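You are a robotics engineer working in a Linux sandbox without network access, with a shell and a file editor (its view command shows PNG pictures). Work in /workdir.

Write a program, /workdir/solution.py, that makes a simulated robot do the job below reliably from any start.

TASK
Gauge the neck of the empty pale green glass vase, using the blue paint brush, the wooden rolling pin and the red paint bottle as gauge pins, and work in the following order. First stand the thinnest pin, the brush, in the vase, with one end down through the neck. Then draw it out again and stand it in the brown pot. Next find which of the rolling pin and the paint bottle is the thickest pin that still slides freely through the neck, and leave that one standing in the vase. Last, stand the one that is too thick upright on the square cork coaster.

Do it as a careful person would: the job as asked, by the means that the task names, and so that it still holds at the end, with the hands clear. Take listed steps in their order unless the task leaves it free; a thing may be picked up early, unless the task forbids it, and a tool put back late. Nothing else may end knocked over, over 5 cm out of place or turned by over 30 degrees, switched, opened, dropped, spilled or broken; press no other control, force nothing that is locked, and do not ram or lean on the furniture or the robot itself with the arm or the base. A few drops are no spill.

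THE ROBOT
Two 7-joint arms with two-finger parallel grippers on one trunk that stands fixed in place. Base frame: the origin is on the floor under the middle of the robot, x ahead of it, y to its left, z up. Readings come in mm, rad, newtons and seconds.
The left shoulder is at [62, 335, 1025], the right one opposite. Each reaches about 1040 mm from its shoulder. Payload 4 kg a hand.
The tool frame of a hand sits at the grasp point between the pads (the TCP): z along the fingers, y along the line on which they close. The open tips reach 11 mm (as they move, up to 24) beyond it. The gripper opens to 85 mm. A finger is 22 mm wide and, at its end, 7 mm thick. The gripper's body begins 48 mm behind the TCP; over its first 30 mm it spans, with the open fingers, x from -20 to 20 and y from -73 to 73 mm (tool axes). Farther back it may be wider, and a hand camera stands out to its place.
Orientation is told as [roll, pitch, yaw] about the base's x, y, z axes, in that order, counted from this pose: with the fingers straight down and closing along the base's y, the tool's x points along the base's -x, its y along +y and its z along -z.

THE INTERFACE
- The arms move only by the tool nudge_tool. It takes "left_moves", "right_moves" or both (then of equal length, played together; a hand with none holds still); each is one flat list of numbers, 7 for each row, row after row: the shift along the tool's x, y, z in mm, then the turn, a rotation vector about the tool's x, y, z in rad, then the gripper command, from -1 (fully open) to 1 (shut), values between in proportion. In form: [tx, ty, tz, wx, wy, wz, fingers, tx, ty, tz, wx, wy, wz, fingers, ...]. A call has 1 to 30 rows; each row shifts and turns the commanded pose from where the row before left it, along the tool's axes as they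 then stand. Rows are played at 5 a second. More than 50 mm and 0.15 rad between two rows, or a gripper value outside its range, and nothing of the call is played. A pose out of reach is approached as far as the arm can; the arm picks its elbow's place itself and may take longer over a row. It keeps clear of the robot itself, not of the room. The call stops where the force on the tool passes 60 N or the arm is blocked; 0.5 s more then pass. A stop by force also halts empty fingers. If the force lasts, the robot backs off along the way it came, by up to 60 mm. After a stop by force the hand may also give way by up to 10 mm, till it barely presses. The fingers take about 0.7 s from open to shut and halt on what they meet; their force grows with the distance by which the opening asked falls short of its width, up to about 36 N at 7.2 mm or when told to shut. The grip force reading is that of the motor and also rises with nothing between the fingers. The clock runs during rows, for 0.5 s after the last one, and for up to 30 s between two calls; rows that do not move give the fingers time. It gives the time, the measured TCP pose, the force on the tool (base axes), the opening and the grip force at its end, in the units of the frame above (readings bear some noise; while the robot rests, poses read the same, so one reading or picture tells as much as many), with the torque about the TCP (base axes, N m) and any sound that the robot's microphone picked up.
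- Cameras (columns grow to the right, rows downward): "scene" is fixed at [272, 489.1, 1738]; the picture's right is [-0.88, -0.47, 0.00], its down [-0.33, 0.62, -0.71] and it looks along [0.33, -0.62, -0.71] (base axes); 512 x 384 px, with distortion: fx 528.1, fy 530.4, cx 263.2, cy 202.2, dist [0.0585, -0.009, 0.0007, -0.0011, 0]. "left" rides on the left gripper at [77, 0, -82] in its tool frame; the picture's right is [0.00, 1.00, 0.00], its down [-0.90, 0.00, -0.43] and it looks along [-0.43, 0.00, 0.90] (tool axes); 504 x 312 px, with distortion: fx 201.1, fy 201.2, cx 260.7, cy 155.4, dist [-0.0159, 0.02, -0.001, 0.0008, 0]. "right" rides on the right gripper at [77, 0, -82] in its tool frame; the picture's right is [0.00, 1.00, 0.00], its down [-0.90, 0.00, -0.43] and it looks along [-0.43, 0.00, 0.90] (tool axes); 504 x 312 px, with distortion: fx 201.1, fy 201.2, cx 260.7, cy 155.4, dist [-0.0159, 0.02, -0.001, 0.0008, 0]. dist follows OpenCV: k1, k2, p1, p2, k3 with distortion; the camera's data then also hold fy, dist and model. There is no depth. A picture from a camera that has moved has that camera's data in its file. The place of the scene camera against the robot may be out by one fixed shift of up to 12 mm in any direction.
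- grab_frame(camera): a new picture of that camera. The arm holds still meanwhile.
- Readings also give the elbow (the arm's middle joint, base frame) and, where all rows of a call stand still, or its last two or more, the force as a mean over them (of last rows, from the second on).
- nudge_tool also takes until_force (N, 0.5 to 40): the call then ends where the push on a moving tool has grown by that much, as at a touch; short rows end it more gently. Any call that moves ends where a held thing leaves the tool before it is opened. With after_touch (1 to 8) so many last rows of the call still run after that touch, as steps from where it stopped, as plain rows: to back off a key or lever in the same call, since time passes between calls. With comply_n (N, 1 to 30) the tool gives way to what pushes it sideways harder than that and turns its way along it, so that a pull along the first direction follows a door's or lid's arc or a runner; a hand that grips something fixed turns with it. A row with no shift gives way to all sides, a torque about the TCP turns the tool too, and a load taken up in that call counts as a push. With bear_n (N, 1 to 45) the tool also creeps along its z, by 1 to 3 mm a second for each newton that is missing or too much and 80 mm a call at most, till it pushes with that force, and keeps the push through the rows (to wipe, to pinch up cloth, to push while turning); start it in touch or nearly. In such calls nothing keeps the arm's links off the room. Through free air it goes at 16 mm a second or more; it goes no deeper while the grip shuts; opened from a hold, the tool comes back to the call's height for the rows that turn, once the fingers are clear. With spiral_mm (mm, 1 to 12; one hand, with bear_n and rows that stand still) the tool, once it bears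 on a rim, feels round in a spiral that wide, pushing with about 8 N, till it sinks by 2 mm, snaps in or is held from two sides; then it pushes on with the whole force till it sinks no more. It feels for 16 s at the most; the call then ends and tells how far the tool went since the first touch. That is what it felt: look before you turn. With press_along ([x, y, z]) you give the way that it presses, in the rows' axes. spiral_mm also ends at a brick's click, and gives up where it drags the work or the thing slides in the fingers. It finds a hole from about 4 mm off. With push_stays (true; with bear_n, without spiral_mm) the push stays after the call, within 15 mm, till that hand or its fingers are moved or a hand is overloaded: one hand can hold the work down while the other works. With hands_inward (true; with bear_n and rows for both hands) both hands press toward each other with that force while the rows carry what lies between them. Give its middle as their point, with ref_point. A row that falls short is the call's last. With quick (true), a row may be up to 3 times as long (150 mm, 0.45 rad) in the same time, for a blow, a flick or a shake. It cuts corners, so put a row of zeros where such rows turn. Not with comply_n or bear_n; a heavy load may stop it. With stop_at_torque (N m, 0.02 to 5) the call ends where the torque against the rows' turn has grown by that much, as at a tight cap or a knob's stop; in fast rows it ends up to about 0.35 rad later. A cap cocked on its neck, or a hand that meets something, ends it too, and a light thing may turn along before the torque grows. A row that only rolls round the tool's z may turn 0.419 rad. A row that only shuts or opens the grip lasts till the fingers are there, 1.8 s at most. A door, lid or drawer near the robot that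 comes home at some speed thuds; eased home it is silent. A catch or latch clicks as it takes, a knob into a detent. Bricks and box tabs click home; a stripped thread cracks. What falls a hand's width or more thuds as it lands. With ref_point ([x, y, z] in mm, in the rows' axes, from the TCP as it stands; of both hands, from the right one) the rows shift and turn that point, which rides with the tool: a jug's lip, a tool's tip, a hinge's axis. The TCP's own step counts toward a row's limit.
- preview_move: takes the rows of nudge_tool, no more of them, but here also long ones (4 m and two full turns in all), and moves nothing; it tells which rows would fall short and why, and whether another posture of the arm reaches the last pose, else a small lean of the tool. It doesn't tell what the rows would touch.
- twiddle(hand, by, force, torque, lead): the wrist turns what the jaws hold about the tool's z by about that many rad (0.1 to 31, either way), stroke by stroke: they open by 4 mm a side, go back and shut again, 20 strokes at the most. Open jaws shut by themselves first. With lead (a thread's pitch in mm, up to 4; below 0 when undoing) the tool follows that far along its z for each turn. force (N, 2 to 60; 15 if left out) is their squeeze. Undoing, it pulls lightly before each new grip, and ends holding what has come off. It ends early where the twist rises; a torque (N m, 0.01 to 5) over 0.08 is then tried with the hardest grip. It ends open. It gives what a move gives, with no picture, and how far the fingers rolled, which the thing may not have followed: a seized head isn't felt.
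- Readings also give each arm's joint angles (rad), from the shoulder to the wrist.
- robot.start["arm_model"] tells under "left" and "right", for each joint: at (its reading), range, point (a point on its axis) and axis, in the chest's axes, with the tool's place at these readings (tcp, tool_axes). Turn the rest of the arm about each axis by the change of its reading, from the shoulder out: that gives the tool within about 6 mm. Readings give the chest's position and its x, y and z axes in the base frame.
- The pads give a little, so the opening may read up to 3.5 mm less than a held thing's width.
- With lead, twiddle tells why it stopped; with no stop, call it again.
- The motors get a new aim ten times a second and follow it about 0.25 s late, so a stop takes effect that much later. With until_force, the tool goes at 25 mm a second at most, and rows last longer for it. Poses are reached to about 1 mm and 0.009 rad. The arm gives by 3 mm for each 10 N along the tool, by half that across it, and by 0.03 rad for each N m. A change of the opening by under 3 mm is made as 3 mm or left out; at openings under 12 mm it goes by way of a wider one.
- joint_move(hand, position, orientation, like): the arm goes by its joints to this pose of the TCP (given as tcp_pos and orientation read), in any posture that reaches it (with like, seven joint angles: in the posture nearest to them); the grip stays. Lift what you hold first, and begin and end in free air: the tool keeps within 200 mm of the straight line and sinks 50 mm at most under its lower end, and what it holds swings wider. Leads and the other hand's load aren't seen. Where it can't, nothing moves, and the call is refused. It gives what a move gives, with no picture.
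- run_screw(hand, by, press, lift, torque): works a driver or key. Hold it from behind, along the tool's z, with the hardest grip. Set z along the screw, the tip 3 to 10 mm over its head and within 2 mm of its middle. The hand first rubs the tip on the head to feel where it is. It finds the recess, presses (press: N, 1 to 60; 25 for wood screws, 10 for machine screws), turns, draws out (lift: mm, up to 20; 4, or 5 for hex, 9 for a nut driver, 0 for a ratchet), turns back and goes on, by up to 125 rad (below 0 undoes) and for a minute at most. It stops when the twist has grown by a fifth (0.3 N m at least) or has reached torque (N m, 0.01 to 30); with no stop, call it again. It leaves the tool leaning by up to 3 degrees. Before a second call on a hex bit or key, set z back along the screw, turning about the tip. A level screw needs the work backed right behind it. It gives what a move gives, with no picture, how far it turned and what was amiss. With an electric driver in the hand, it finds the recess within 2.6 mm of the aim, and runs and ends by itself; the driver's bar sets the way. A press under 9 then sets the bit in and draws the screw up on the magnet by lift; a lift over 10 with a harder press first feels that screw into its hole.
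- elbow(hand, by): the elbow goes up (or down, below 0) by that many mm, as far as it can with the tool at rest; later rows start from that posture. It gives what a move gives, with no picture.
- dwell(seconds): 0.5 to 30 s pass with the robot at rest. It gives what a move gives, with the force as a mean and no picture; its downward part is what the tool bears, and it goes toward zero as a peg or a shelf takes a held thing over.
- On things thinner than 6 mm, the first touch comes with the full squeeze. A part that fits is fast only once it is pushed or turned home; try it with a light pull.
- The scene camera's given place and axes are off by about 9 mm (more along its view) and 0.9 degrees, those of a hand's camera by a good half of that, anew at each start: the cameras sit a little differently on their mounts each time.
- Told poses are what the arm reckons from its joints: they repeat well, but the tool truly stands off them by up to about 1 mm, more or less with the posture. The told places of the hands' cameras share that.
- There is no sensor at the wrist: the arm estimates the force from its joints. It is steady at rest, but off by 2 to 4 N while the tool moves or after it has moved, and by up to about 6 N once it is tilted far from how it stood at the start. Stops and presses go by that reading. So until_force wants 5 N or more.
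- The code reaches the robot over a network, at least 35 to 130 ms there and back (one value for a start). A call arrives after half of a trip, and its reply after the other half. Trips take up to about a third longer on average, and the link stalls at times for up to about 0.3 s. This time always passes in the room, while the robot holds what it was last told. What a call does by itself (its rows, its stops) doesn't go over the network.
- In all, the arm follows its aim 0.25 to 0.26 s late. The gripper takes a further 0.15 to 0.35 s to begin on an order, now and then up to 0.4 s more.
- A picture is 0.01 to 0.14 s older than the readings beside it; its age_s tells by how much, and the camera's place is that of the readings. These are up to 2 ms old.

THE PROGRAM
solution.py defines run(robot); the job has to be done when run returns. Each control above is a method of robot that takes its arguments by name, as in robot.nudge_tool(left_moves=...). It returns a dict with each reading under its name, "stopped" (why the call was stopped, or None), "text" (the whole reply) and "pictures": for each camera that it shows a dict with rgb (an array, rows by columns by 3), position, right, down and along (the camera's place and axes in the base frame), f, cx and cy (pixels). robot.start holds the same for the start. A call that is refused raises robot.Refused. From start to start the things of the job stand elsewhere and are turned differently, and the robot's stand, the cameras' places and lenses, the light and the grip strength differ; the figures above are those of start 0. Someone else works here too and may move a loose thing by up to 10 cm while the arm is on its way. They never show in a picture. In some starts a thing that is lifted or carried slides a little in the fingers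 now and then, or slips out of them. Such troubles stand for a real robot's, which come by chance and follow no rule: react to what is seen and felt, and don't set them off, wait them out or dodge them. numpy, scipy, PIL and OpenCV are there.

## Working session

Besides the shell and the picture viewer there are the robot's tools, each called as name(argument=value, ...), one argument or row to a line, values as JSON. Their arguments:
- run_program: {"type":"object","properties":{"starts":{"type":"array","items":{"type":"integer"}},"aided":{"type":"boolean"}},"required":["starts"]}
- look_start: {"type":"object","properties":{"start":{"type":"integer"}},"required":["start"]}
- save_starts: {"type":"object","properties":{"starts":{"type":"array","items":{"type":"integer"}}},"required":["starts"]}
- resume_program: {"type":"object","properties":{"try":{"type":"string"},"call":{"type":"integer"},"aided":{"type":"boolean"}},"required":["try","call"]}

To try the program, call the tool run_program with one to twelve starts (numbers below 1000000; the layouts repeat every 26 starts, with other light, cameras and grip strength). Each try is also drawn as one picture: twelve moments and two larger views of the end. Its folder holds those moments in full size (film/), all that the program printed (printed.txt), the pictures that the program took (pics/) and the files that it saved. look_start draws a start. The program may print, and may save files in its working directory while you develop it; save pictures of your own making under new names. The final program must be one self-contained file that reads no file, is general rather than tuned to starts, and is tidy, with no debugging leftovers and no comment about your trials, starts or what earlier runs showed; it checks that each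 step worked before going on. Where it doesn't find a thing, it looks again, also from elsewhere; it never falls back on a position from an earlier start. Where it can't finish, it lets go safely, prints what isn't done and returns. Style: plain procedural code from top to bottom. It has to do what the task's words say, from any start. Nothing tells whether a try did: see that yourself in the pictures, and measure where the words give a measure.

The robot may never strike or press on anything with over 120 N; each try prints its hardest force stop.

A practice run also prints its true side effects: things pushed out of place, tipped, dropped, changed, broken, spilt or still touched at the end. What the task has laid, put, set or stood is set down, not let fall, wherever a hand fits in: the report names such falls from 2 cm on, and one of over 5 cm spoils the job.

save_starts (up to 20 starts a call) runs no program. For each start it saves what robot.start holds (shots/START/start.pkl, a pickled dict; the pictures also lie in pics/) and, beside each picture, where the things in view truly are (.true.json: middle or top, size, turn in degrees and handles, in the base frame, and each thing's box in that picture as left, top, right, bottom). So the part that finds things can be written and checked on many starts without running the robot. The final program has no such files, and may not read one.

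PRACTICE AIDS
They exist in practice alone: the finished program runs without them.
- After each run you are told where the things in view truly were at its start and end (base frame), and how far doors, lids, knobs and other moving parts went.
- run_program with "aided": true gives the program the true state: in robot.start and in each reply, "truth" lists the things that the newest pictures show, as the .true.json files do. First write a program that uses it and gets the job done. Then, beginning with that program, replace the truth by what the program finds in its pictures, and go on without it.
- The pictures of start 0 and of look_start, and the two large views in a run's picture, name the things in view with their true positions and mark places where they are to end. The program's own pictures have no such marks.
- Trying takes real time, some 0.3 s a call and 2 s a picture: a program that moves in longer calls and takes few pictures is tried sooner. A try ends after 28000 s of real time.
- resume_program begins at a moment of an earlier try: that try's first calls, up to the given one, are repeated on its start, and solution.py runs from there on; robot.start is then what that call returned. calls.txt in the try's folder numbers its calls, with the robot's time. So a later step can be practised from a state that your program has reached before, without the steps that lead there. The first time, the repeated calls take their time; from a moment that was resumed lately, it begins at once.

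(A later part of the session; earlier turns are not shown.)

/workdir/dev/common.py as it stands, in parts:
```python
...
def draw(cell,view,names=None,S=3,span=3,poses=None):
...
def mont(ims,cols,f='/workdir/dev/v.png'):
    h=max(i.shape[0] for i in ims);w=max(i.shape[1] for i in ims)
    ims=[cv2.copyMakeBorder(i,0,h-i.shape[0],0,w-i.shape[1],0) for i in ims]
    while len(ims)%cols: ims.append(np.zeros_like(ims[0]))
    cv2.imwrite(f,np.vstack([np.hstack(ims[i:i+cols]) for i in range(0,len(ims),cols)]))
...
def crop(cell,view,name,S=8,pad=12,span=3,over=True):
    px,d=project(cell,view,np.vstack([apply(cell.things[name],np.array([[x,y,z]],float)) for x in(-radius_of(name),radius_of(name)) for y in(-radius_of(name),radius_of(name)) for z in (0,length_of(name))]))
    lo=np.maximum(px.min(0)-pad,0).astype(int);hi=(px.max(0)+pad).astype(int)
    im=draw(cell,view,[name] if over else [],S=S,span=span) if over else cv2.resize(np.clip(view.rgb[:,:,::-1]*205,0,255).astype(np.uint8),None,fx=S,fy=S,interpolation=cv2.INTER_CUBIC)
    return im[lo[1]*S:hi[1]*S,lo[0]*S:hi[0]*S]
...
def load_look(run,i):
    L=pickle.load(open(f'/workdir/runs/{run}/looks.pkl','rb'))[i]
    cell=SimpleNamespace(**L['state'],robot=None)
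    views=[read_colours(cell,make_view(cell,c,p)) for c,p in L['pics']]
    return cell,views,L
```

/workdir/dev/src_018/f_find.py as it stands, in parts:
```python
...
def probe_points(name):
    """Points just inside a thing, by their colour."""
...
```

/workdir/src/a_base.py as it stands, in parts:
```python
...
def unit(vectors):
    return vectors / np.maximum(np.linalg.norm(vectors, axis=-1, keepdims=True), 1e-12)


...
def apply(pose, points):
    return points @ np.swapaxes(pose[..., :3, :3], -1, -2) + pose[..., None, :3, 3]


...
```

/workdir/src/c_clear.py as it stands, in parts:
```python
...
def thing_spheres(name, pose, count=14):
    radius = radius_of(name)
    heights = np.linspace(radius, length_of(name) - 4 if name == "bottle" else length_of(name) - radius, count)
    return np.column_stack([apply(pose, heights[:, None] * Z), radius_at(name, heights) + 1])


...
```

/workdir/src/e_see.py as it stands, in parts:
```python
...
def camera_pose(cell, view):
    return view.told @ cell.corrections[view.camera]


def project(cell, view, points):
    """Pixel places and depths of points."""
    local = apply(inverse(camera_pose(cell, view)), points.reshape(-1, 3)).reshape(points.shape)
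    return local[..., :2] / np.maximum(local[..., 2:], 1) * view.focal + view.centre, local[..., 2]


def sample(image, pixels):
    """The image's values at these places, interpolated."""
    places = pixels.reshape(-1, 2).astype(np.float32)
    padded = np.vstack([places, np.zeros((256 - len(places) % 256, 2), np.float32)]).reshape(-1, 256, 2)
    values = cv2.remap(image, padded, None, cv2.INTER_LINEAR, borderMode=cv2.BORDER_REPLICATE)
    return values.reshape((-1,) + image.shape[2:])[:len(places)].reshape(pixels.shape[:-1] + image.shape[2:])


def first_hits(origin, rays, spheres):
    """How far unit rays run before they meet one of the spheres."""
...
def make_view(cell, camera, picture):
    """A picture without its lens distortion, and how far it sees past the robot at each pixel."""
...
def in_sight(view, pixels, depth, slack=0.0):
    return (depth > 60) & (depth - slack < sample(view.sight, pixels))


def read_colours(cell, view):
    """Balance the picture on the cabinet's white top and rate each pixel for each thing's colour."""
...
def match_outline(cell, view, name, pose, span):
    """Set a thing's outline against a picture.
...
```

```bash
cd /workdir && grep -n 'LOOK\|^[>!]' runs/019_start57/trace.txt | grep -v 'watch\|back_off' | cut -c1-230 | awk 'NR<8 || /LOOK/' | sed -n '1,8p;44,75p;100,125p'
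```

```text
1:> survey [] # 0
30:LOOK 0 #43 4.7s pot [0,1,-3] s0.84 d0.3 | vas [0,1,-3] s0.91 d0.3 | coa [0,1,-3] s0.99 d0.4 | bot [1,1,-3] s0.76 d0.4 t0/0 | rol [1,2,-3] s0.95 d0.5 t90/0 | bru [0,1,-3] s0.73 d0.6 t90/0
32:> stand ['brush', 'vase'] # 43
33:LOOK 1 #46 5.6s pot [0,1,-3] s0.85 d0.3 | vas [1,1,-3] s0.91 d0.3 | coa [0,1,-3] s0.99 d0.4 | bot [1,1,-3] s0.76 d0.4 t0/0 | rol [2,2,-3] s0.96 d0.5 t90/0 | bru [0,1,-3] s0.73 d0.6 t90/0
34:> pick ['brush', 'vase'] # 46
35:> plan_pick ['brush', 'vase'] # 46
45:LOOK 2 #55 4.2s pot [0,2,-3] s0.72 d0.4 | vas [0,1,-3] s0.89 d0.3 | coa [0,1,-3] s0.92 d0.4 | bot [1,1,-3] s0.74 d0.3 t0/0 | rol [1,1,-3] s0.97 d0.3 t90/0 | bru [1,2,-3] s0.92 d0.3 t90/0
47:LOOK 3 #59 7.2s pot [0,1,-3] s0.76 d0.5 | vas [0,1,-3] s0.92 d0.3 | coa [0,1,-3] s0.95 d0.5 | bot [1,1,-3] s0.82 d0.3 t0/0 | rol [1,1,-3] s0.97 d0.3 t90/0 | bru [1,1,-3] s0.97 d0.3 t90/0
260:LOOK 39 #271 6.6s pot [0,1,-3] s0.76 d0.7 | vas [-1,1,-3] s0.96 d0.4 | coa [0,1,-3] s0.99 d0.4 | bot [0,0,-3] s0.53 d0.4 t0/0 | rol [-1,0,-1] s0.78 d1.4 t179/90 | bru [-1,1,-2] s0.89 d6.3 t143/59
262:LOOK 40 #275 5.9s pot [0,2,-3] s0.79 d0.7 | vas [-1,1,-3] s0.97 d0.4 | coa [0,1,-3] s0.99 d0.4 | bot [0,0,-3] s0.54 d0.4 t0/0 | rol [-1,0,-1] s0.75 d1.5 t179/90 | bru [-1,1,-2] s0.89 d6.8 t143/59
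264:LOOK 41 #279 3.3s pot [0,2,-3] s0.78 d0.7 | vas [0,1,-3] s0.95 d0.4 | coa [0,1,-3] s0.98 d0.4 | bot [-1,0,-3] s0.56 d0.4 t0/0 | rol [-1,0,-1] s0.74 d1.5 t179/90 | bru [-1,1,-3] s0.90 d6.8 t143/59
281:LOOK 42 #291 7.0s pot UNSEEN [0,2,-3] s0.10 d7.7 | vas [-1,0,-3] s0.99 d0.6 | coa [0,1,-3] s0.88 d0.5 | bot* [1,-1,-3] s0.66 d0.9 t0/0 | rol [-1,0,-2] s0.80 d2.9 t179/90 | bru [0,1,-3] s0.90 d7.1 t143/59
283:LOOK 43 #295 4.3s pot UNSEEN [0,2,-3] s0.10 d7.6 | vas [-1,0,-3] s1.00 d0.7 | coa UNSEEN [0,1,-3] s0.19 d1.6 | bot* [1,0,-1] s0.69 d1.1 t0/0 | rol [-1,1,-3] s0.86 d3.1 t178/90 | bru [0,1,-3] s0.93 d7.1 t143/59
287:LOOK 44 #299 5.7s pot UNSEEN [0,1,-3] s0.35 d4.1 | vas UNSEEN [0,0,-3] s0.05 d24.7 | coa UNSEEN [0,1,-3] s0.23 d1.4 | bot* [1,-1,-2] s0.67 d1.1 t0/0 | rol [0,1,-3] s0.96 d7.8 t178/90 | bru [0,2,-3] s0.90 d7.1 t143/59
291:LOOK 45 #303 4.9s pot UNSEEN [0,2,-3] s0.00 d30.0 | vas [-1,0,-3] s0.65 d0.9 | coa UNSEEN [0,1,-3] s0.18 d1.5 | bot* [1,-1,-2] s0.67 d0.9 t0/0 | rol [-1,1,-3] s0.90 d2.6 t179/90 | bru [0,2,-3] s0.95 d7.1 t143/59
296:LOOK 46 #308 4.0s pot [0,1,-3] s0.67 d0.6 | vas [0,0,-3] s0.95 d0.3 | coa UNSEEN [0,1,-3] s0.19 d1.3 | bot* [1,-1,-2] s0.69 d1.1 t0/0 | rol [-1,1,-3] s0.78 d0.7 t179/90 | bru [-1,1,-4] s0.91 d4.1 t143/59
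302:LOOK 47 #314 4.4s pot [-1,0,-3] s0.60 d0.4 | vas [0,0,-3] s0.93 d0.3 | coa UNSEEN [0,1,-3] s0.19 d1.5 | bot* [1,-1,-2] s0.72 d1.1 t0/0 | rol [0,0,-2] s0.78 d0.6 t180/90 | bru [-1,1,-4] s0.91 d5.7 t143/59
309:LOOK 48 #321 3.0s pot ? s0.83 d0.7 | vas [0,1,-3] s0.91 d0.5 | coa UNSEEN [0,1,-3] s0.16 d1.4 | bot* [1,0,-1] s0.61 d1.1 t0/0 | rol [0,1,-2] s0.83 d1.2 t179/90 | bru [-1,2,-4] s0.91 d2.6 t143/59
328:LOOK 49 #329 3.3s pot UNSEEN [0,1,-3] s0.12 d7.4 | vas [0,0,-3] s0.99 d0.6 | coa [0,1,-3] s0.85 d0.5 | bot* [1,-1,-2] s0.70 d1.0 t0/0 | rol [0,1,-3] s0.76 d3.0 t179/90 | bru [-1,2,-4] s0.93 d7.1 t143/59
330:LOOK 50 #333 3.1s pot UNSEEN [0,1,-3] s0.12 d7.6 | vas [0,0,-3] s1.00 d0.6 | coa UNSEEN [0,1,-3] s0.16 d1.5 | bot* [1,0,-2] s0.71 d1.0 t0/0 | rol [0,1,-3] s0.81 d2.9 t179/90 | bru [0,2,-4] s0.95 d7.1 t143/59
334:LOOK 51 #337 3.2s pot UNSEEN [0,1,-3] s0.25 d4.2 | vas UNSEEN [0,0,-3] s0.05 d17.4 | coa UNSEEN [0,1,-3] s0.21 d1.3 | bot* [1,-1,-2] s0.66 d1.0 t0/0 | rol [0,1,-3] s0.96 d7.9 t179/90 | bru [0,2,-4] s0.93 d7.1 t143/59
338:LOOK 52 #341 3.2s pot UNSEEN [0,1,-3] s0.00 d30.0 | vas [0,1,-3] s0.80 d0.6 | coa UNSEEN [0,1,-3] s0.19 d1.3 | bot* [1,1,-2] s0.66 d1.0 t0/0 | rol UNSEEN [0,1,-3] s0.38 d8.0 t179/90 | bru [0,2,-4] s0.53 d7.5 t143/59
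342:LOOK 53 #345 3.3s pot [-1,0,-3] s0.62 d0.4 | vas [0,0,-3] s0.94 d0.3 | coa UNSEEN [-1,1,-3] s0.23 d1.4 | bot* [1,-1,-2] s0.72 d1.0 t0/0 | rol [0,0,-1] s0.76 d0.6 t179/90 | bru [-1,1,-4] s0.89 d5.6 t143/59
347:LOOK 54 #350 3.0s pot [1,0,-3] s0.75 d0.4 | vas [0,0,-3] s0.95 d0.4 | coa UNSEEN [0,1,-3] s0.08 d3.5 | bot* [1,-1,-2] s0.71 d1.0 t0/0 | rol [-2,0,1] s0.81 d1.1 t179/90 | bru [-1,2,-4] s0.91 d2.6 t143/59
351:LOOK 55 #354 3.0s pot [1,0,-3] s0.61 d0.3 | vas [0,0,-3] s0.95 d0.4 | coa UNSEEN [0,1,-3] s0.10 d2.2 | bot* [1,-1,-2] s0.71 d1.0 t0/0 | rol [-2,1,-1] s0.76 d1.1 t179/90 | bru [-1,1,-4] s0.91 d2.8 t143/59
374:LOOK 56 #366 3.0s pot UNSEEN [1,0,-3] s0.10 d7.5 | vas [0,0,-3] s0.99 d0.7 | coa [0,1,-3] s0.88 d0.5 | bot* [1,0,-2] s0.69 d0.9 t0/0 | rol [-1,1,-1] s0.82 d3.1 t179/90 | bru [-1,1,-4] s0.97 d7.1 t143/59
376:LOOK 57 #370 3.0s pot UNSEEN [1,0,-3] s0.10 d7.8 | vas [0,0,-3] s0.99 d0.6 | coa UNSEEN [0,1,-3] s0.22 d1.3 | bot* [1,0,-1] s0.70 d0.9 t0/1 | rol [-1,1,-2] s0.83 d3.4 t179/90 | bru [-1,1,-5] s0.95 d7.1 t143/59
380:LOOK 58 #374 2.8s pot UNSEEN [0,1,-3] s0.25 d7.4 | vas UNSEEN [0,0,-3] s0.05 d27.0 | coa UNSEEN [0,1,-3] s0.25 d1.2 | bot* [1,0,-2] s0.68 d1.0 t0/1 | rol [0,1,-2] s0.91 d7.8 t178/90 | bru [-1,1,-5] s0.93 d7.1 t143/59
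384:LOOK 59 #378 2.9s pot UNSEEN [0,1,-3] s0.25 d4.2 | vas UNSEEN ? s0.05 d26.9 | coa UNSEEN [0,1,-3] s0.27 d1.4 | bot* [1,0,-2] s0.65 d1.0 t0/1 | rol [0,1,-2] s0.94 d7.9 t178/90 | bru [0,1,-5] s0.95 d7.1 t144/59
390:LOOK 60 #384 3.1s pot [1,0,-3] s0.79 d0.5 | vas [0,0,-3] s0.94 d0.4 | coa UNSEEN [0,1,-3] s0.08 d2.5 | bot* [1,0,-2] s0.67 d0.9 t0/1 | rol [-2,0,-1] s0.81 d1.1 t179/90 | bru [0,1,-5] s0.88 d2.9 t144/59
396:LOOK 61 #390 3.1s pot ? s0.81 d0.7 | vas [0,0,-3] s0.89 d0.5 | coa UNSEEN [0,0,-3] s0.21 d1.8 | bot* [0,0,0] s0.60 d0.9 t1/1 | rol [-2,0,-2] s0.82 d1.4 t179/90 | bru [0,1,-5] s0.90 d2.6 t144/59
400:LOOK 62 #394 3.0s pot ? s0.84 d0.7 | vas [0,1,-3] s0.90 d0.5 | coa UNSEEN [0,1,-3] s0.04 d30.0 | bot* [0,0,0] s0.63 d1.0 t1/1 | rol [-2,1,-2] s0.82 d1.3 t179/90 | bru [0,1,-5] s0.92 d2.4 t144/59
420:LOOK 63 #403 3.1s pot UNSEEN [1,0,-3] s0.12 d5.9 | vas [0,1,-3] s1.00 d0.6 | coa [0,1,-3] s0.88 d0.5 | bot* [1,-1,-2] s0.69 d0.9 t0/0 | rol [-1,1,-2] s0.84 d2.6 t178/90 | bru [0,1,-5] s0.97 d7.1 t144/59
422:LOOK 64 #407 3.0s pot UNSEEN [1,0,-3] s0.12 d7.6 | vas [0,0,-3] s1.00 d0.7 | coa UNSEEN [0,1,-3] s0.19 d2.4 | bot* [1,0,-1] s0.69 d1.0 t0/0 | rol [-1,1,-3] s0.85 d2.7 t178/90 | bru [0,1,-5] s0.95 d7.1 t144/59
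426:LOOK 65 #411 3.0s pot UNSEEN [0,1,-3] s0.25 d4.2 | vas UNSEEN [0,0,-3] s0.05 d26.9 | coa UNSEEN [0,1,-3] s0.21 d1.0 | bot* [0,0,-2] s0.62 d1.6 t0/0 | rol [-1,1,-3] s0.96 d7.8 t178/90 | bru [0,1,-5] s0.95 d7.1 t144/59
430:LOOK 66 #415 2.9s pot UNSEEN [0,1,-3] s0.25 d4.2 | vas UNSEEN ? s0.05 d26.9 | coa UNSEEN [0,1,-3] s0.25 d1.3 | bot* [1,0,-1] s0.61 d1.1 t0/0 | rol [-1,1,-3] s0.96 d7.8 t178/90 | bru [0,1,-5] s0.95 d7.1 t144/59
435:LOOK 67 #420 3.0s pot [1,0,-3] s0.78 d0.4 | vas [0,0,-3] s0.97 d0.4 | coa UNSEEN [0,1,-3] s0.05 d14.3 | bot* [0,0,0] s0.64 d1.0 t0/0 | rol [-1,1,-3] s0.81 d1.1 t179/90 | bru [0,1,-5] s0.95 d2.6 t144/59
439:LOOK 68 #424 3.1s pot [0,0,-3] s0.68 d0.5 | vas [0,0,-3] s0.94 d0.3 | coa UNSEEN [0,1,-3] s0.15 d1.3 | bot* [1,0,0] s0.65 d0.9 t1/0 | rol [-1,1,-3] s0.79 d0.7 t179/90 | bru [-1,0,-5] s0.91 d4.0 t144/59
443:LOOK 69 #428 2.9s pot [1,0,-3] s0.77 d0.4 | vas [0,0,-3] s0.95 d0.4 | coa UNSEEN [0,1,-3] s0.03 d14.3 | bot* [0,0,0] s0.66 d1.0 t1/0 | rol [-1,0,-3] s0.80 d1.1 t179/90 | bru [0,1,-4] s0.96 d2.6 t144/59
461:LOOK 70 #435 2.9s pot UNSEEN [1,0,-3] s0.10 d7.4 | vas [0,1,-3] s1.00 d0.6 | coa [0,1,-3] s0.88 d0.5 | bot* [0,0,-1] s0.69 d1.0 t0/1 | rol [-1,0,-3] s0.81 d2.6 t179/90 | bru [0,0,-4] s0.95 d7.1 t144/59
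607:LOOK 95 #558 3.1s pot UNSEEN [1,0,-3] s0.00 d30.0 | vas [-3,1,-3] s0.84 d0.5 | coa UNSEEN [0,1,-3] s0.31 d1.2 | bot* [1,1,-1] s0.66 d1.0 t0/1 | rol UNSEEN [-1,1,-2] s0.33 d7.6 t2/90 | bru [0,0,-5] s0.53 d7.5 t144/59
612:LOOK 96 #563 3.1s pot [0,0,-3] s0.67 d0.6 | vas [-1,0,-3] s0.94 d0.3 | coa UNSEEN [0,1,-3] s0.29 d1.4 | bot* [0,1,-1] s0.71 d0.8 t0/1 | rol [-1,1,-2] s0.79 d0.7 t1/90 | bru [-1,0,-5] s0.91 d4.0 t144/59
616:LOOK 97 #567 2.9s pot [1,0,-3] s0.79 d0.4 | vas [0,0,-3] s0.97 d0.4 | coa UNSEEN [0,1,-3] s0.10 d1.6 | bot* [0,1,-1] s0.68 d0.9 t0/1 | rol [-1,0,-1] s0.81 d1.2 t1/90 | bru [0,0,-5] s0.96 d2.7 t144/59
622:LOOK 98 #573 3.0s pot [1,1,-3] s0.67 d0.4 | vas [0,0,-3] s0.98 d0.4 | coa UNSEEN [0,1,-3] s0.15 d3.3 | bot* [0,1,-1] s0.64 d1.0 t0/1 | rol [-1,1,0] s0.79 d1.2 t1/90 | bru [0,0,-5] s0.94 d3.2 t144/59
642:LOOK 99 #582 3.3s pot UNSEEN [1,1,-3] s0.12 d7.5 | vas [0,0,-3] s1.00 d0.6 | coa [0,1,-3] s0.83 d0.5 | bot* [1,0,-1] s0.67 d0.7 t0/1 | rol [-1,1,-1] s0.83 d3.0 t1/90 | bru [0,0,-5] s0.97 d7.1 t144/59
644:LOOK 100 #586 3.1s pot UNSEEN [1,1,-3] s0.12 d7.5 | vas [0,0,-3] s0.99 d0.6 | coa [0,1,-3] s0.42 d0.9 | bot* [1,1,-2] s0.69 d0.8 t0/1 | rol [-1,1,-1] s0.86 d2.6 t1/90 | bru [0,0,-5] s0.95 d7.1 t144/59
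650:LOOK 101 #592 3.0s pot UNSEEN [1,1,-3] s0.12 d8.2 | vas [-1,0,-3] s0.99 d0.6 | coa UNSEEN [0,1,-3] s0.08 d2.1 | bot* [0,1,-1] s0.72 d0.9 t1/1 | rol [0,1,-2] s0.86 d2.7 t2/90 | bru [0,0,-5] s0.95 d7.1 t144/59
658:LOOK 102 #600 2.6s pot UNSEEN [1,1,-3] s0.12 d7.5 | vas [0,0,-3] s1.00 d0.6 | coa [2,1,-3] s0.68 d0.4 | bot [0,0,-3] s0.68 d0.3 t0/0 | rol [0,1,-2] s0.82 d2.8 t2/90 | bru [0,0,-5] s0.95 d7.1 t144/59
668:LOOK 103 #607 2.8s pot [0,0,-3] s0.75 d0.4 | vas [0,0,-3] s0.94 d0.2 | coa [1,1,-3] s0.78 d0.5 | bot [0,0,-3] s0.78 d0.4 t0/0 | rol [0,0,-1] s0.83 d0.6 t0/90 | bru [-1,0,-5] s0.90 d2.5 t144/59
```

```bash
cd /workdir && python - <<'P'
exec(open('/workdir/dev/common.py').read())
ims=[]
for i in (42,43,44):
    cell,views,L=load_look('019_start57',i)
    for v in views:
        P,G,O=match_outline(cell,v,'coaster',cell.things['coaster'],2.5)
        print(i,v.camera,len(O),np.isfinite(O).sum(),(np.abs(O)<1.3).sum(),cell.whites[v.camera])
        if len(O):
            for over in (False,True):
                im=crop(cell,v,'coaster',S=4,pad=10,over=over)
                if im.size: ims.append(cv2.resize(im,None,fx=min(1,320/max(im.shape)),fy=min(1,320/max(im.shape))))
mont(ims,4)
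P
```

```text
42 left 48 48 48 [182.64 169.68 161.61]
42 right 0 0 0 [177.66 158.45 142.83]
42 scene 40 30 29 [204.41 193.03 185.34]
43 left 30 11 10 [175.51 162.79 155.32]
43 right 0 0 0 [177.66 158.45 142.83]
43 scene 33 2 2 [204.07 192.37 184.87]
44 left 23 10 10 [163.31 150.6  142.92]
44 right 0 0 0 [177.66 158.45 142.83]
44 scene 33 2 2 [200.37 188.39 181.78]
```

View /workdir/dev/v.png

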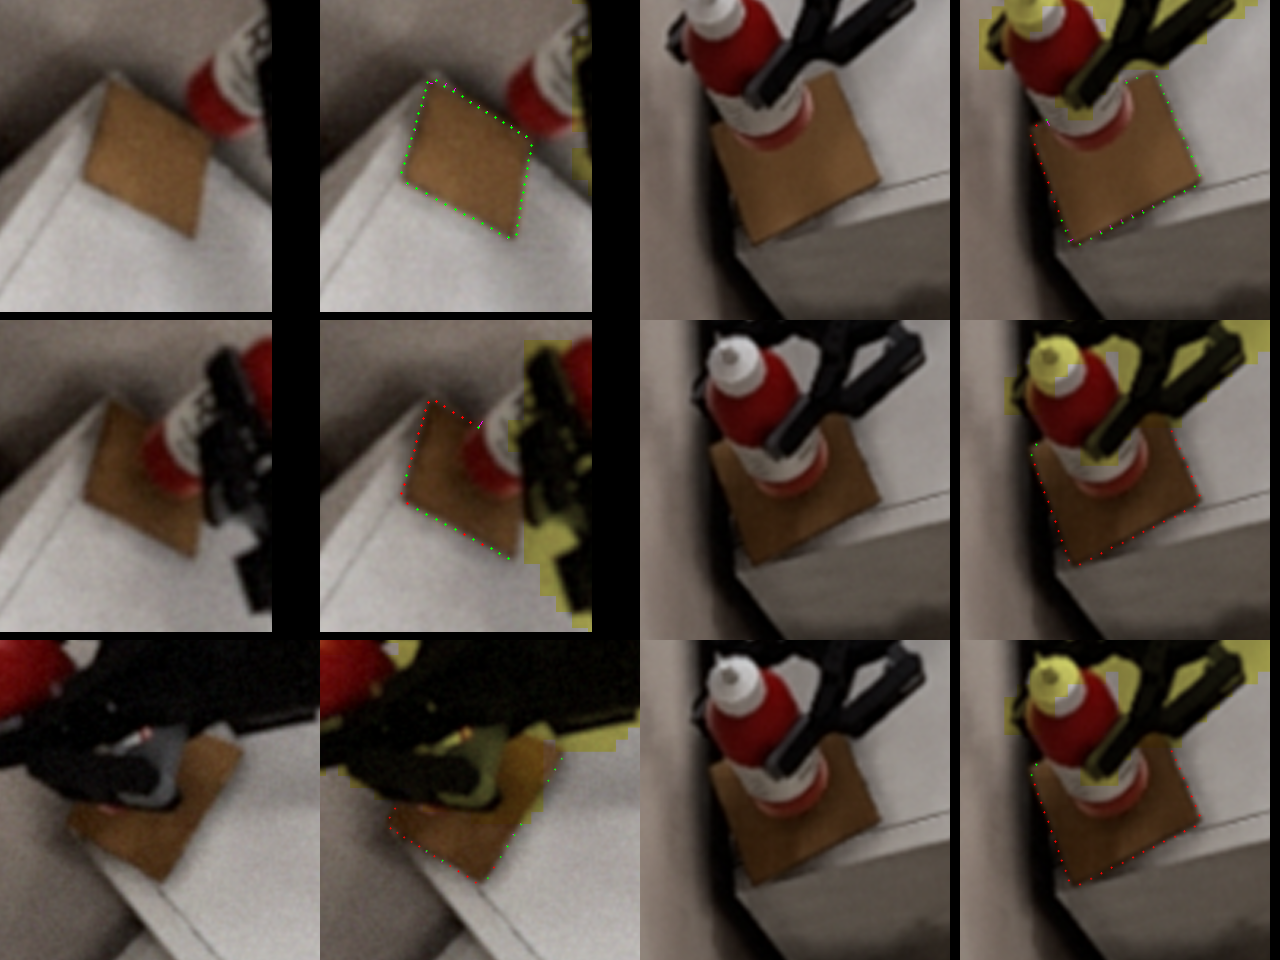

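```bash
cd /workdir && cat > dev/t21.py <<'P'
exec(open('/workdir/dev/common.py').read())
def stats(v,px):
    rgb=sample(v.rgb,px);l=rgb.mean(1);r,g,b=(rgb/(3*l[:,None]+0.1)).T
    return np.median(l),np.median(r-g),np.median(r-b)
out={'coaster':[],'pot':[],'rolling pin':[]}
for r in sorted(glob.glob('runs/01[89]_start*')):
    if 'start48' in r: continue
    Ls=pickle.load(open(r+'/looks.pkl','rb'))
    for i,L in enumerate(Ls):
        if i%4 and not (L['state']['held']=='bottle' and i>len(Ls)-8): continue
        cell=SimpleNamespace(**L['state'],robot=None)
        for c,p in L['pics']:
            v=read_colours(cell,make_view(cell,c,p))
            for n in out:
                col,pts=probe_points(n)[0];pts=apply(L['after'][n],pts);px,d=project(cell,v,pts);ok=in_sight(v,px,d)
                eye=camera_pose(cell,v)[:3,3]
                scr=np.vstack([thing_spheres(o,L['after'][o]) for o in ('pot','bottle','rolling pin','vase') if o!=n])+[0,0,0,4]
                ok&=first_hits(eye,unit(pts-eye),scr)>np.linalg.norm(pts-eye,axis=1)
                if ok.sum()>=6: out[n].append(stats(v,px[ok]))
for n,a in out.items():
    a=np.array(a);print(n,len(a));print(np.percentile(a,[0,0.5,2,10,50,90,98,100],axis=0).T)
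pickle.dump(out,open('/tmp/cols.pkl','wb'))
P
timeout 560 python dev/t21.py
```

```text
coaster 747
[[0.15 0.16 0.18 0.29 0.49 0.59 0.67 0.71]
 [0.04 0.06 0.07 0.08 0.1  0.12 0.15 0.16]
 [0.11 0.12 0.14 0.16 0.2  0.23 0.28 0.3 ]]
pot 618
[[ 0.01  0.02  0.03  0.1   0.17  0.22  0.26  0.4 ]
 [-0.02  0.03  0.06  0.08  0.12  0.16  0.19  0.22]
 [-0.06  0.03  0.06  0.1   0.16  0.23  0.25  0.3 ]]
rolling pin 794
[[0.12 0.26 0.29 0.36 0.59 0.72 0.79 0.89]
 [0.01 0.05 0.07 0.08 0.1  0.13 0.15 0.17]
 [0.   0.1  0.13 0.14 0.17 0.22 0.26 0.27]]
```

```bash
cd /workdir && for r in 019_start53 019_start58 019_start59; do echo == $r; grep -n 'LOOK\|^!  \(stand\|try_b\)' runs/$r/trace.txt | grep -B3 -A3 '!  ' | sed 's/pot .*| bot/bot/' | cut -c1-200; done
```

```text
== 019_start53
33:LOOK 1 #46 7.7s bot [1,0,0] s0.80 d0.3 t0/0 | rol [0,1,0] s0.90 d0.5 t90/0 | bru [0,1,0] s0.91 d0.6 t90/0
46:LOOK 2 #56 5.1s bot [0,0,0] s0.75 d0.4 t0/0 | rol [0,1,0] s0.90 d0.4 t90/0 | bru [-1,1,0] s0.92 d0.4 t90/0
48:LOOK 3 #60 4.3s bot [0,0,0] s0.72 d0.4 t0/0 | rol [-1,1,1] s0.85 d0.6 t90/28 | bru [-1,1,0] s0.94 d0.4 t90/0
50:!  stand the rolling pin has moved
56:LOOK 4 #65 4.5s bot [0,0,0] s0.71 d0.4 t0/0 | rol [-1,1,1] s0.86 d0.3 t90/28 | bru [-1,0,0] s0.92 d0.4 t90/0
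66:LOOK 5 #72 6.0s bot [0,0,0] s0.75 d0.4 t0/0 | rol [-1,1,1] s0.94 d0.3 t90/28 | bru [-2,-1,0] s0.93 d0.4 t90/0
68:LOOK 6 #76 4.7s bot [0,0,0] s0.72 d0.4 t0/0 | rol [-1,1,1] s0.86 d0.3 t90/28 | bru [-1,0,0] s0.96 d0.4 t90/0
== 019_start58
101:LOOK 11 #113 5.6s bot [0,1,-1] s0.78 d0.5 t0/0 | rol [0,3,-1] s0.72 d0.6 t90/0 | bru [-1,2,0] s0.68 d0.6 t21/73
103:LOOK 12 #117 3.5s bot [0,1,-1] s0.78 d0.5 t0/0 | rol [-2,4,5] s0.83 d1.3 t87/0 | bru [-1,2,0] s0.67 d0.7 t21/73
119:LOOK 13 #128 7.5s bot [0,1,-1] s0.85 d0.4 t0/0 | rol [1,3,-1] s0.93 d0.6 t90/0 | bru* [-1,1,0] s0.72 d0.5 t0/90
122:!  stand the rolling pin has moved
133:LOOK 14 #133 7.1s bot [0,1,-1] s0.83 d0.4 t0/0 | rol [1,3,-1] s0.93 d0.6 t90/0 | bru* [0,2,-1] s0.73 d0.5 t0/90
135:LOOK 15 #137 7.4s bot [0,1,-1] s0.84 d0.5 t0/0 | rol [1,3,-1] s0.92 d0.6 t90/0 | bru* [-1,1,0] s0.79 d0.5 t0/90
139:LOOK 16 #143 5.3s bot [0,1,-1] s0.75 d0.5 t0/0 | rol [1,3,-1] s0.92 d0.8 t90/0 | bru* [0,0,-1] s0.81 d0.8 t34/76
== 019_start59
125:LOOK 16 #139 2.9s bot [0,-1,-2] s0.69 d0.5 t0/0 | rol [2,0,2] s0.77 d1.3 t89/0 | bru [0,-1,-1] s0.85 d0.9 t37/58
127:LOOK 17 #142 4.7s bot [0,-1,-2] s0.69 d0.5 t0/0 | rol [2,0,1] s0.80 d1.4 t90/0 | bru [0,-1,-1] s0.85 d0.9 t37/58
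139:LOOK 18 #151 5.1s bot [0,-1,-2] s0.73 d0.3 t0/0 | rol [0,-3,5] s0.64 d1.3 t86/0 | bru [0,0,-1] s0.78 d1.6 t36/58
141:!  try_bottle the rolling pin has moved
147:LOOK 19 #156 3.7s bot [0,-1,-2] s0.72 d0.3 t0/0 | rol [0,-3,5] s0.63 d1.2 t86/0 | bru [0,0,-1] s0.77 d1.5 t36/58
159:LOOK 20 #165 3.7s bot [0,-1,-2] s0.74 d0.2 t0/0 | rol [0,-1,-2] s0.93 d0.4 t90/0 | bru UNSEEN [0,0,-1] s0.05 d9.6 t36/58
161:!  try_bottle the rolling pin has moved
167:LOOK 21 #170 6.0s bot [0,-1,-2] s0.74 d0.2 t0/0 | rol [0,-1,-2] s0.94 d0.4 t90/0 | bru UNSEEN [0,0,-1] s0.05 d9.6 t36/58
177:LOOK 22 #177 6.0s bot [0,-1,-2] s0.72 d0.2 t0/0 | rol [0,-1,-2] s0.93 d0.4 t90/0 | bru UNSEEN [0,0,-1] s0.25 d8.8 t36/58
179:LOOK 23 #181 7.6s bot [0,-1,-2] s0.71 d0.2 t0/0 | rol [0,-1,-2] s0.94 d0.4 t90/0 | bru UNSEEN [0,0,-1] s0.23 d8.7 t36/58
```

```bash
cd /workdir && sed -n 34,58p runs/019_start53/trace.txt | cut -c1-200; python - <<'P'
exec(open('/workdir/dev/common.py').read())
Ls=pickle.load(open('runs/019_start53/looks.pkl','rb'))
for i in (1,2,3,4,8): print(i,{n:(t['centre'],t['yaw'],t['tilt']) for n,t in Ls[i]['truth'].items() if n in('rolling pin','brush')})
ims=[]
for i in (2,3):
    cell,views,L=load_look('019_start53',i)
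    ims+=[draw(cell,v,['rolling pin'],S=1) for v in views]
mont(ims,3)
P
```

```text
> pick ['brush', 'vase'] # 46
> plan_pick ['brush', 'vase'] # 46
  plan right c1.9 h172 dip-0 dn e0 r0
> watch ['left'] # 46
  #47 t90 joint l n0 ufNone [ 424.2  295.8 1249.9] F [ 1.7 -0.6 -1.2] w 85.3 0.0 q [-0.6 -0.1  0.1  1.7 -0.9  1.5  1.5] 
  #48 t92 joint l n0 ufNone [ 454.4  153.8 1303.7] F [ 0.3  0.2 -0.7] w 85.3 0.0 q [-0.4 -0.  -0.1  1.5 -1.   1.5  1.5] 
  #49 t94 joint l n0 ufNone [ 413.6   -6.9 1365.7] F [-0.3  0.1 -0.2] w 85.3 0.1 q [-0.1  0.1 -0.3  1.3 -1.1  1.4  1.4] 
  #50 t96 joint l n0 ufNone [ 587.5   74.2 1093.7] F [ 2.2 -1.1  0.4] w 85.3 0.0 q [ 0.1  0.5 -0.   1.3 -0.7  1.2  1.5] 
< watch True
  #51 t99 joint r n0 ufNone [ 578.5 -103.9 1028.3] F [-0.1  1.1  0. ] w 85.3 0.1 q [ 0.4  0.6  0.   1.  -0.   1.5  0.6] 
  #52 t101 nudge r n1 ufNone [ 578.4 -104.1 1028.7] F [0.  0.9 0.2] w 18.7 0.0 q [ 0.4  0.6  0.   1.  -0.   1.5  0.6] 
  #53 t102 nudge r n2 ufNone [ 578.4 -104.  1028.7] F [-0.2  1.1  0.1] w 18.7 0.2 q [ 0.4  0.6  0.   1.  -0.   1.5  0.6] 
LOOK 2 #56 5.1s pot [-1,0,0] s0.81 d0.2 | vas [0,0,0] s0.73 d0.6 | coa [1,1,0] s0.99 d0.4 | bot [0,0,0] s0.75 d0.4 t0/0 | rol [0,1,0] s0.90 d0.4 t90/0 | bru [-1,1,0] s0.92 d0.4 t90/0
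  #57 t106 nudge r n8 uf9.0 [ 577.7 -105.1  996.2] F [0.4 0.5 0.7] w 18.7 0.1 q [ 0.4  0.7  0.   1.1 -0.   1.4  0.6] 
LOOK 3 #60 4.3s pot [-1,0,0] s0.79 d0.3 | vas [0,0,0] s0.77 d0.5 | coa [0,1,0] s1.00 d0.4 | bot [0,0,0] s0.72 d0.4 t0/0 | rol [-1,1,1] s0.85 d0.6 t90/28 | bru [-1,1,0] s0.94 d0.4 t90/0
!  pick the rolling pin has moved
!  stand the rolling pin has moved
> back_off ['left'] # 60
> back_off ['right'] # 60
  #61 t109 nudge r n1 ufNone [ 578.1 -104.9  996.9] F [0.5 0.7 0.8] w 85.3 0.1 q [ 0.4  0.6  0.   1.1 -0.   1.4  0.6] 
  #62 t110 nudge r n2 ufNone [ 578.1 -104.9  996.8] F [0.5 0.7 0.9] w 85.3 0.1 q [ 0.4  0.6  0.   1.1 -0.   1.4  0.6] 
> stand ['brush', 'vase'] # 62
LOOK 4 #65 4.5s pot [-1,0,0] s0.80 d0.3 | vas [1,0,0] s0.76 d0.5 | coa [0,1,0] s1.00 d0.4 | bot [0,0,0] s0.71 d0.4 t0/0 | rol [-1,1,1] s0.86 d0.3 t90/28 | bru [-1,0,0] s0.92 d0.4 t90/0
> pick ['brush', 'vase'] # 65
> plan_pick ['brush', 'vase'] # 65
1 {'brush': ([610.0, -58.0, 934.0], -124.0, 0), 'rolling pin': ([648.0, -113.0, 947.0], -139.0, 0)}
2 {'brush': ([610.0, -58.0, 934.0], -124.0, 0), 'rolling pin': ([648.0, -113.0, 947.0], -139.0, 0)}
3 {'brush': ([610.0, -58.0, 934.0], -124.0, 0), 'rolling pin': ([722.0, -70.0, 947.0], -140.0, 28)}
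4 {'brush': ([610.0, -58.0, 934.0], -124.0, 0), 'rolling pin': ([722.0, -70.0, 947.0], -140.0, 28)}
8 {'brush': ([572.0, 179.0, 1222.0], -87.0, 90), 'rolling pin': ([722.0, -70.0, 947.0], -140.0, 28)}
```

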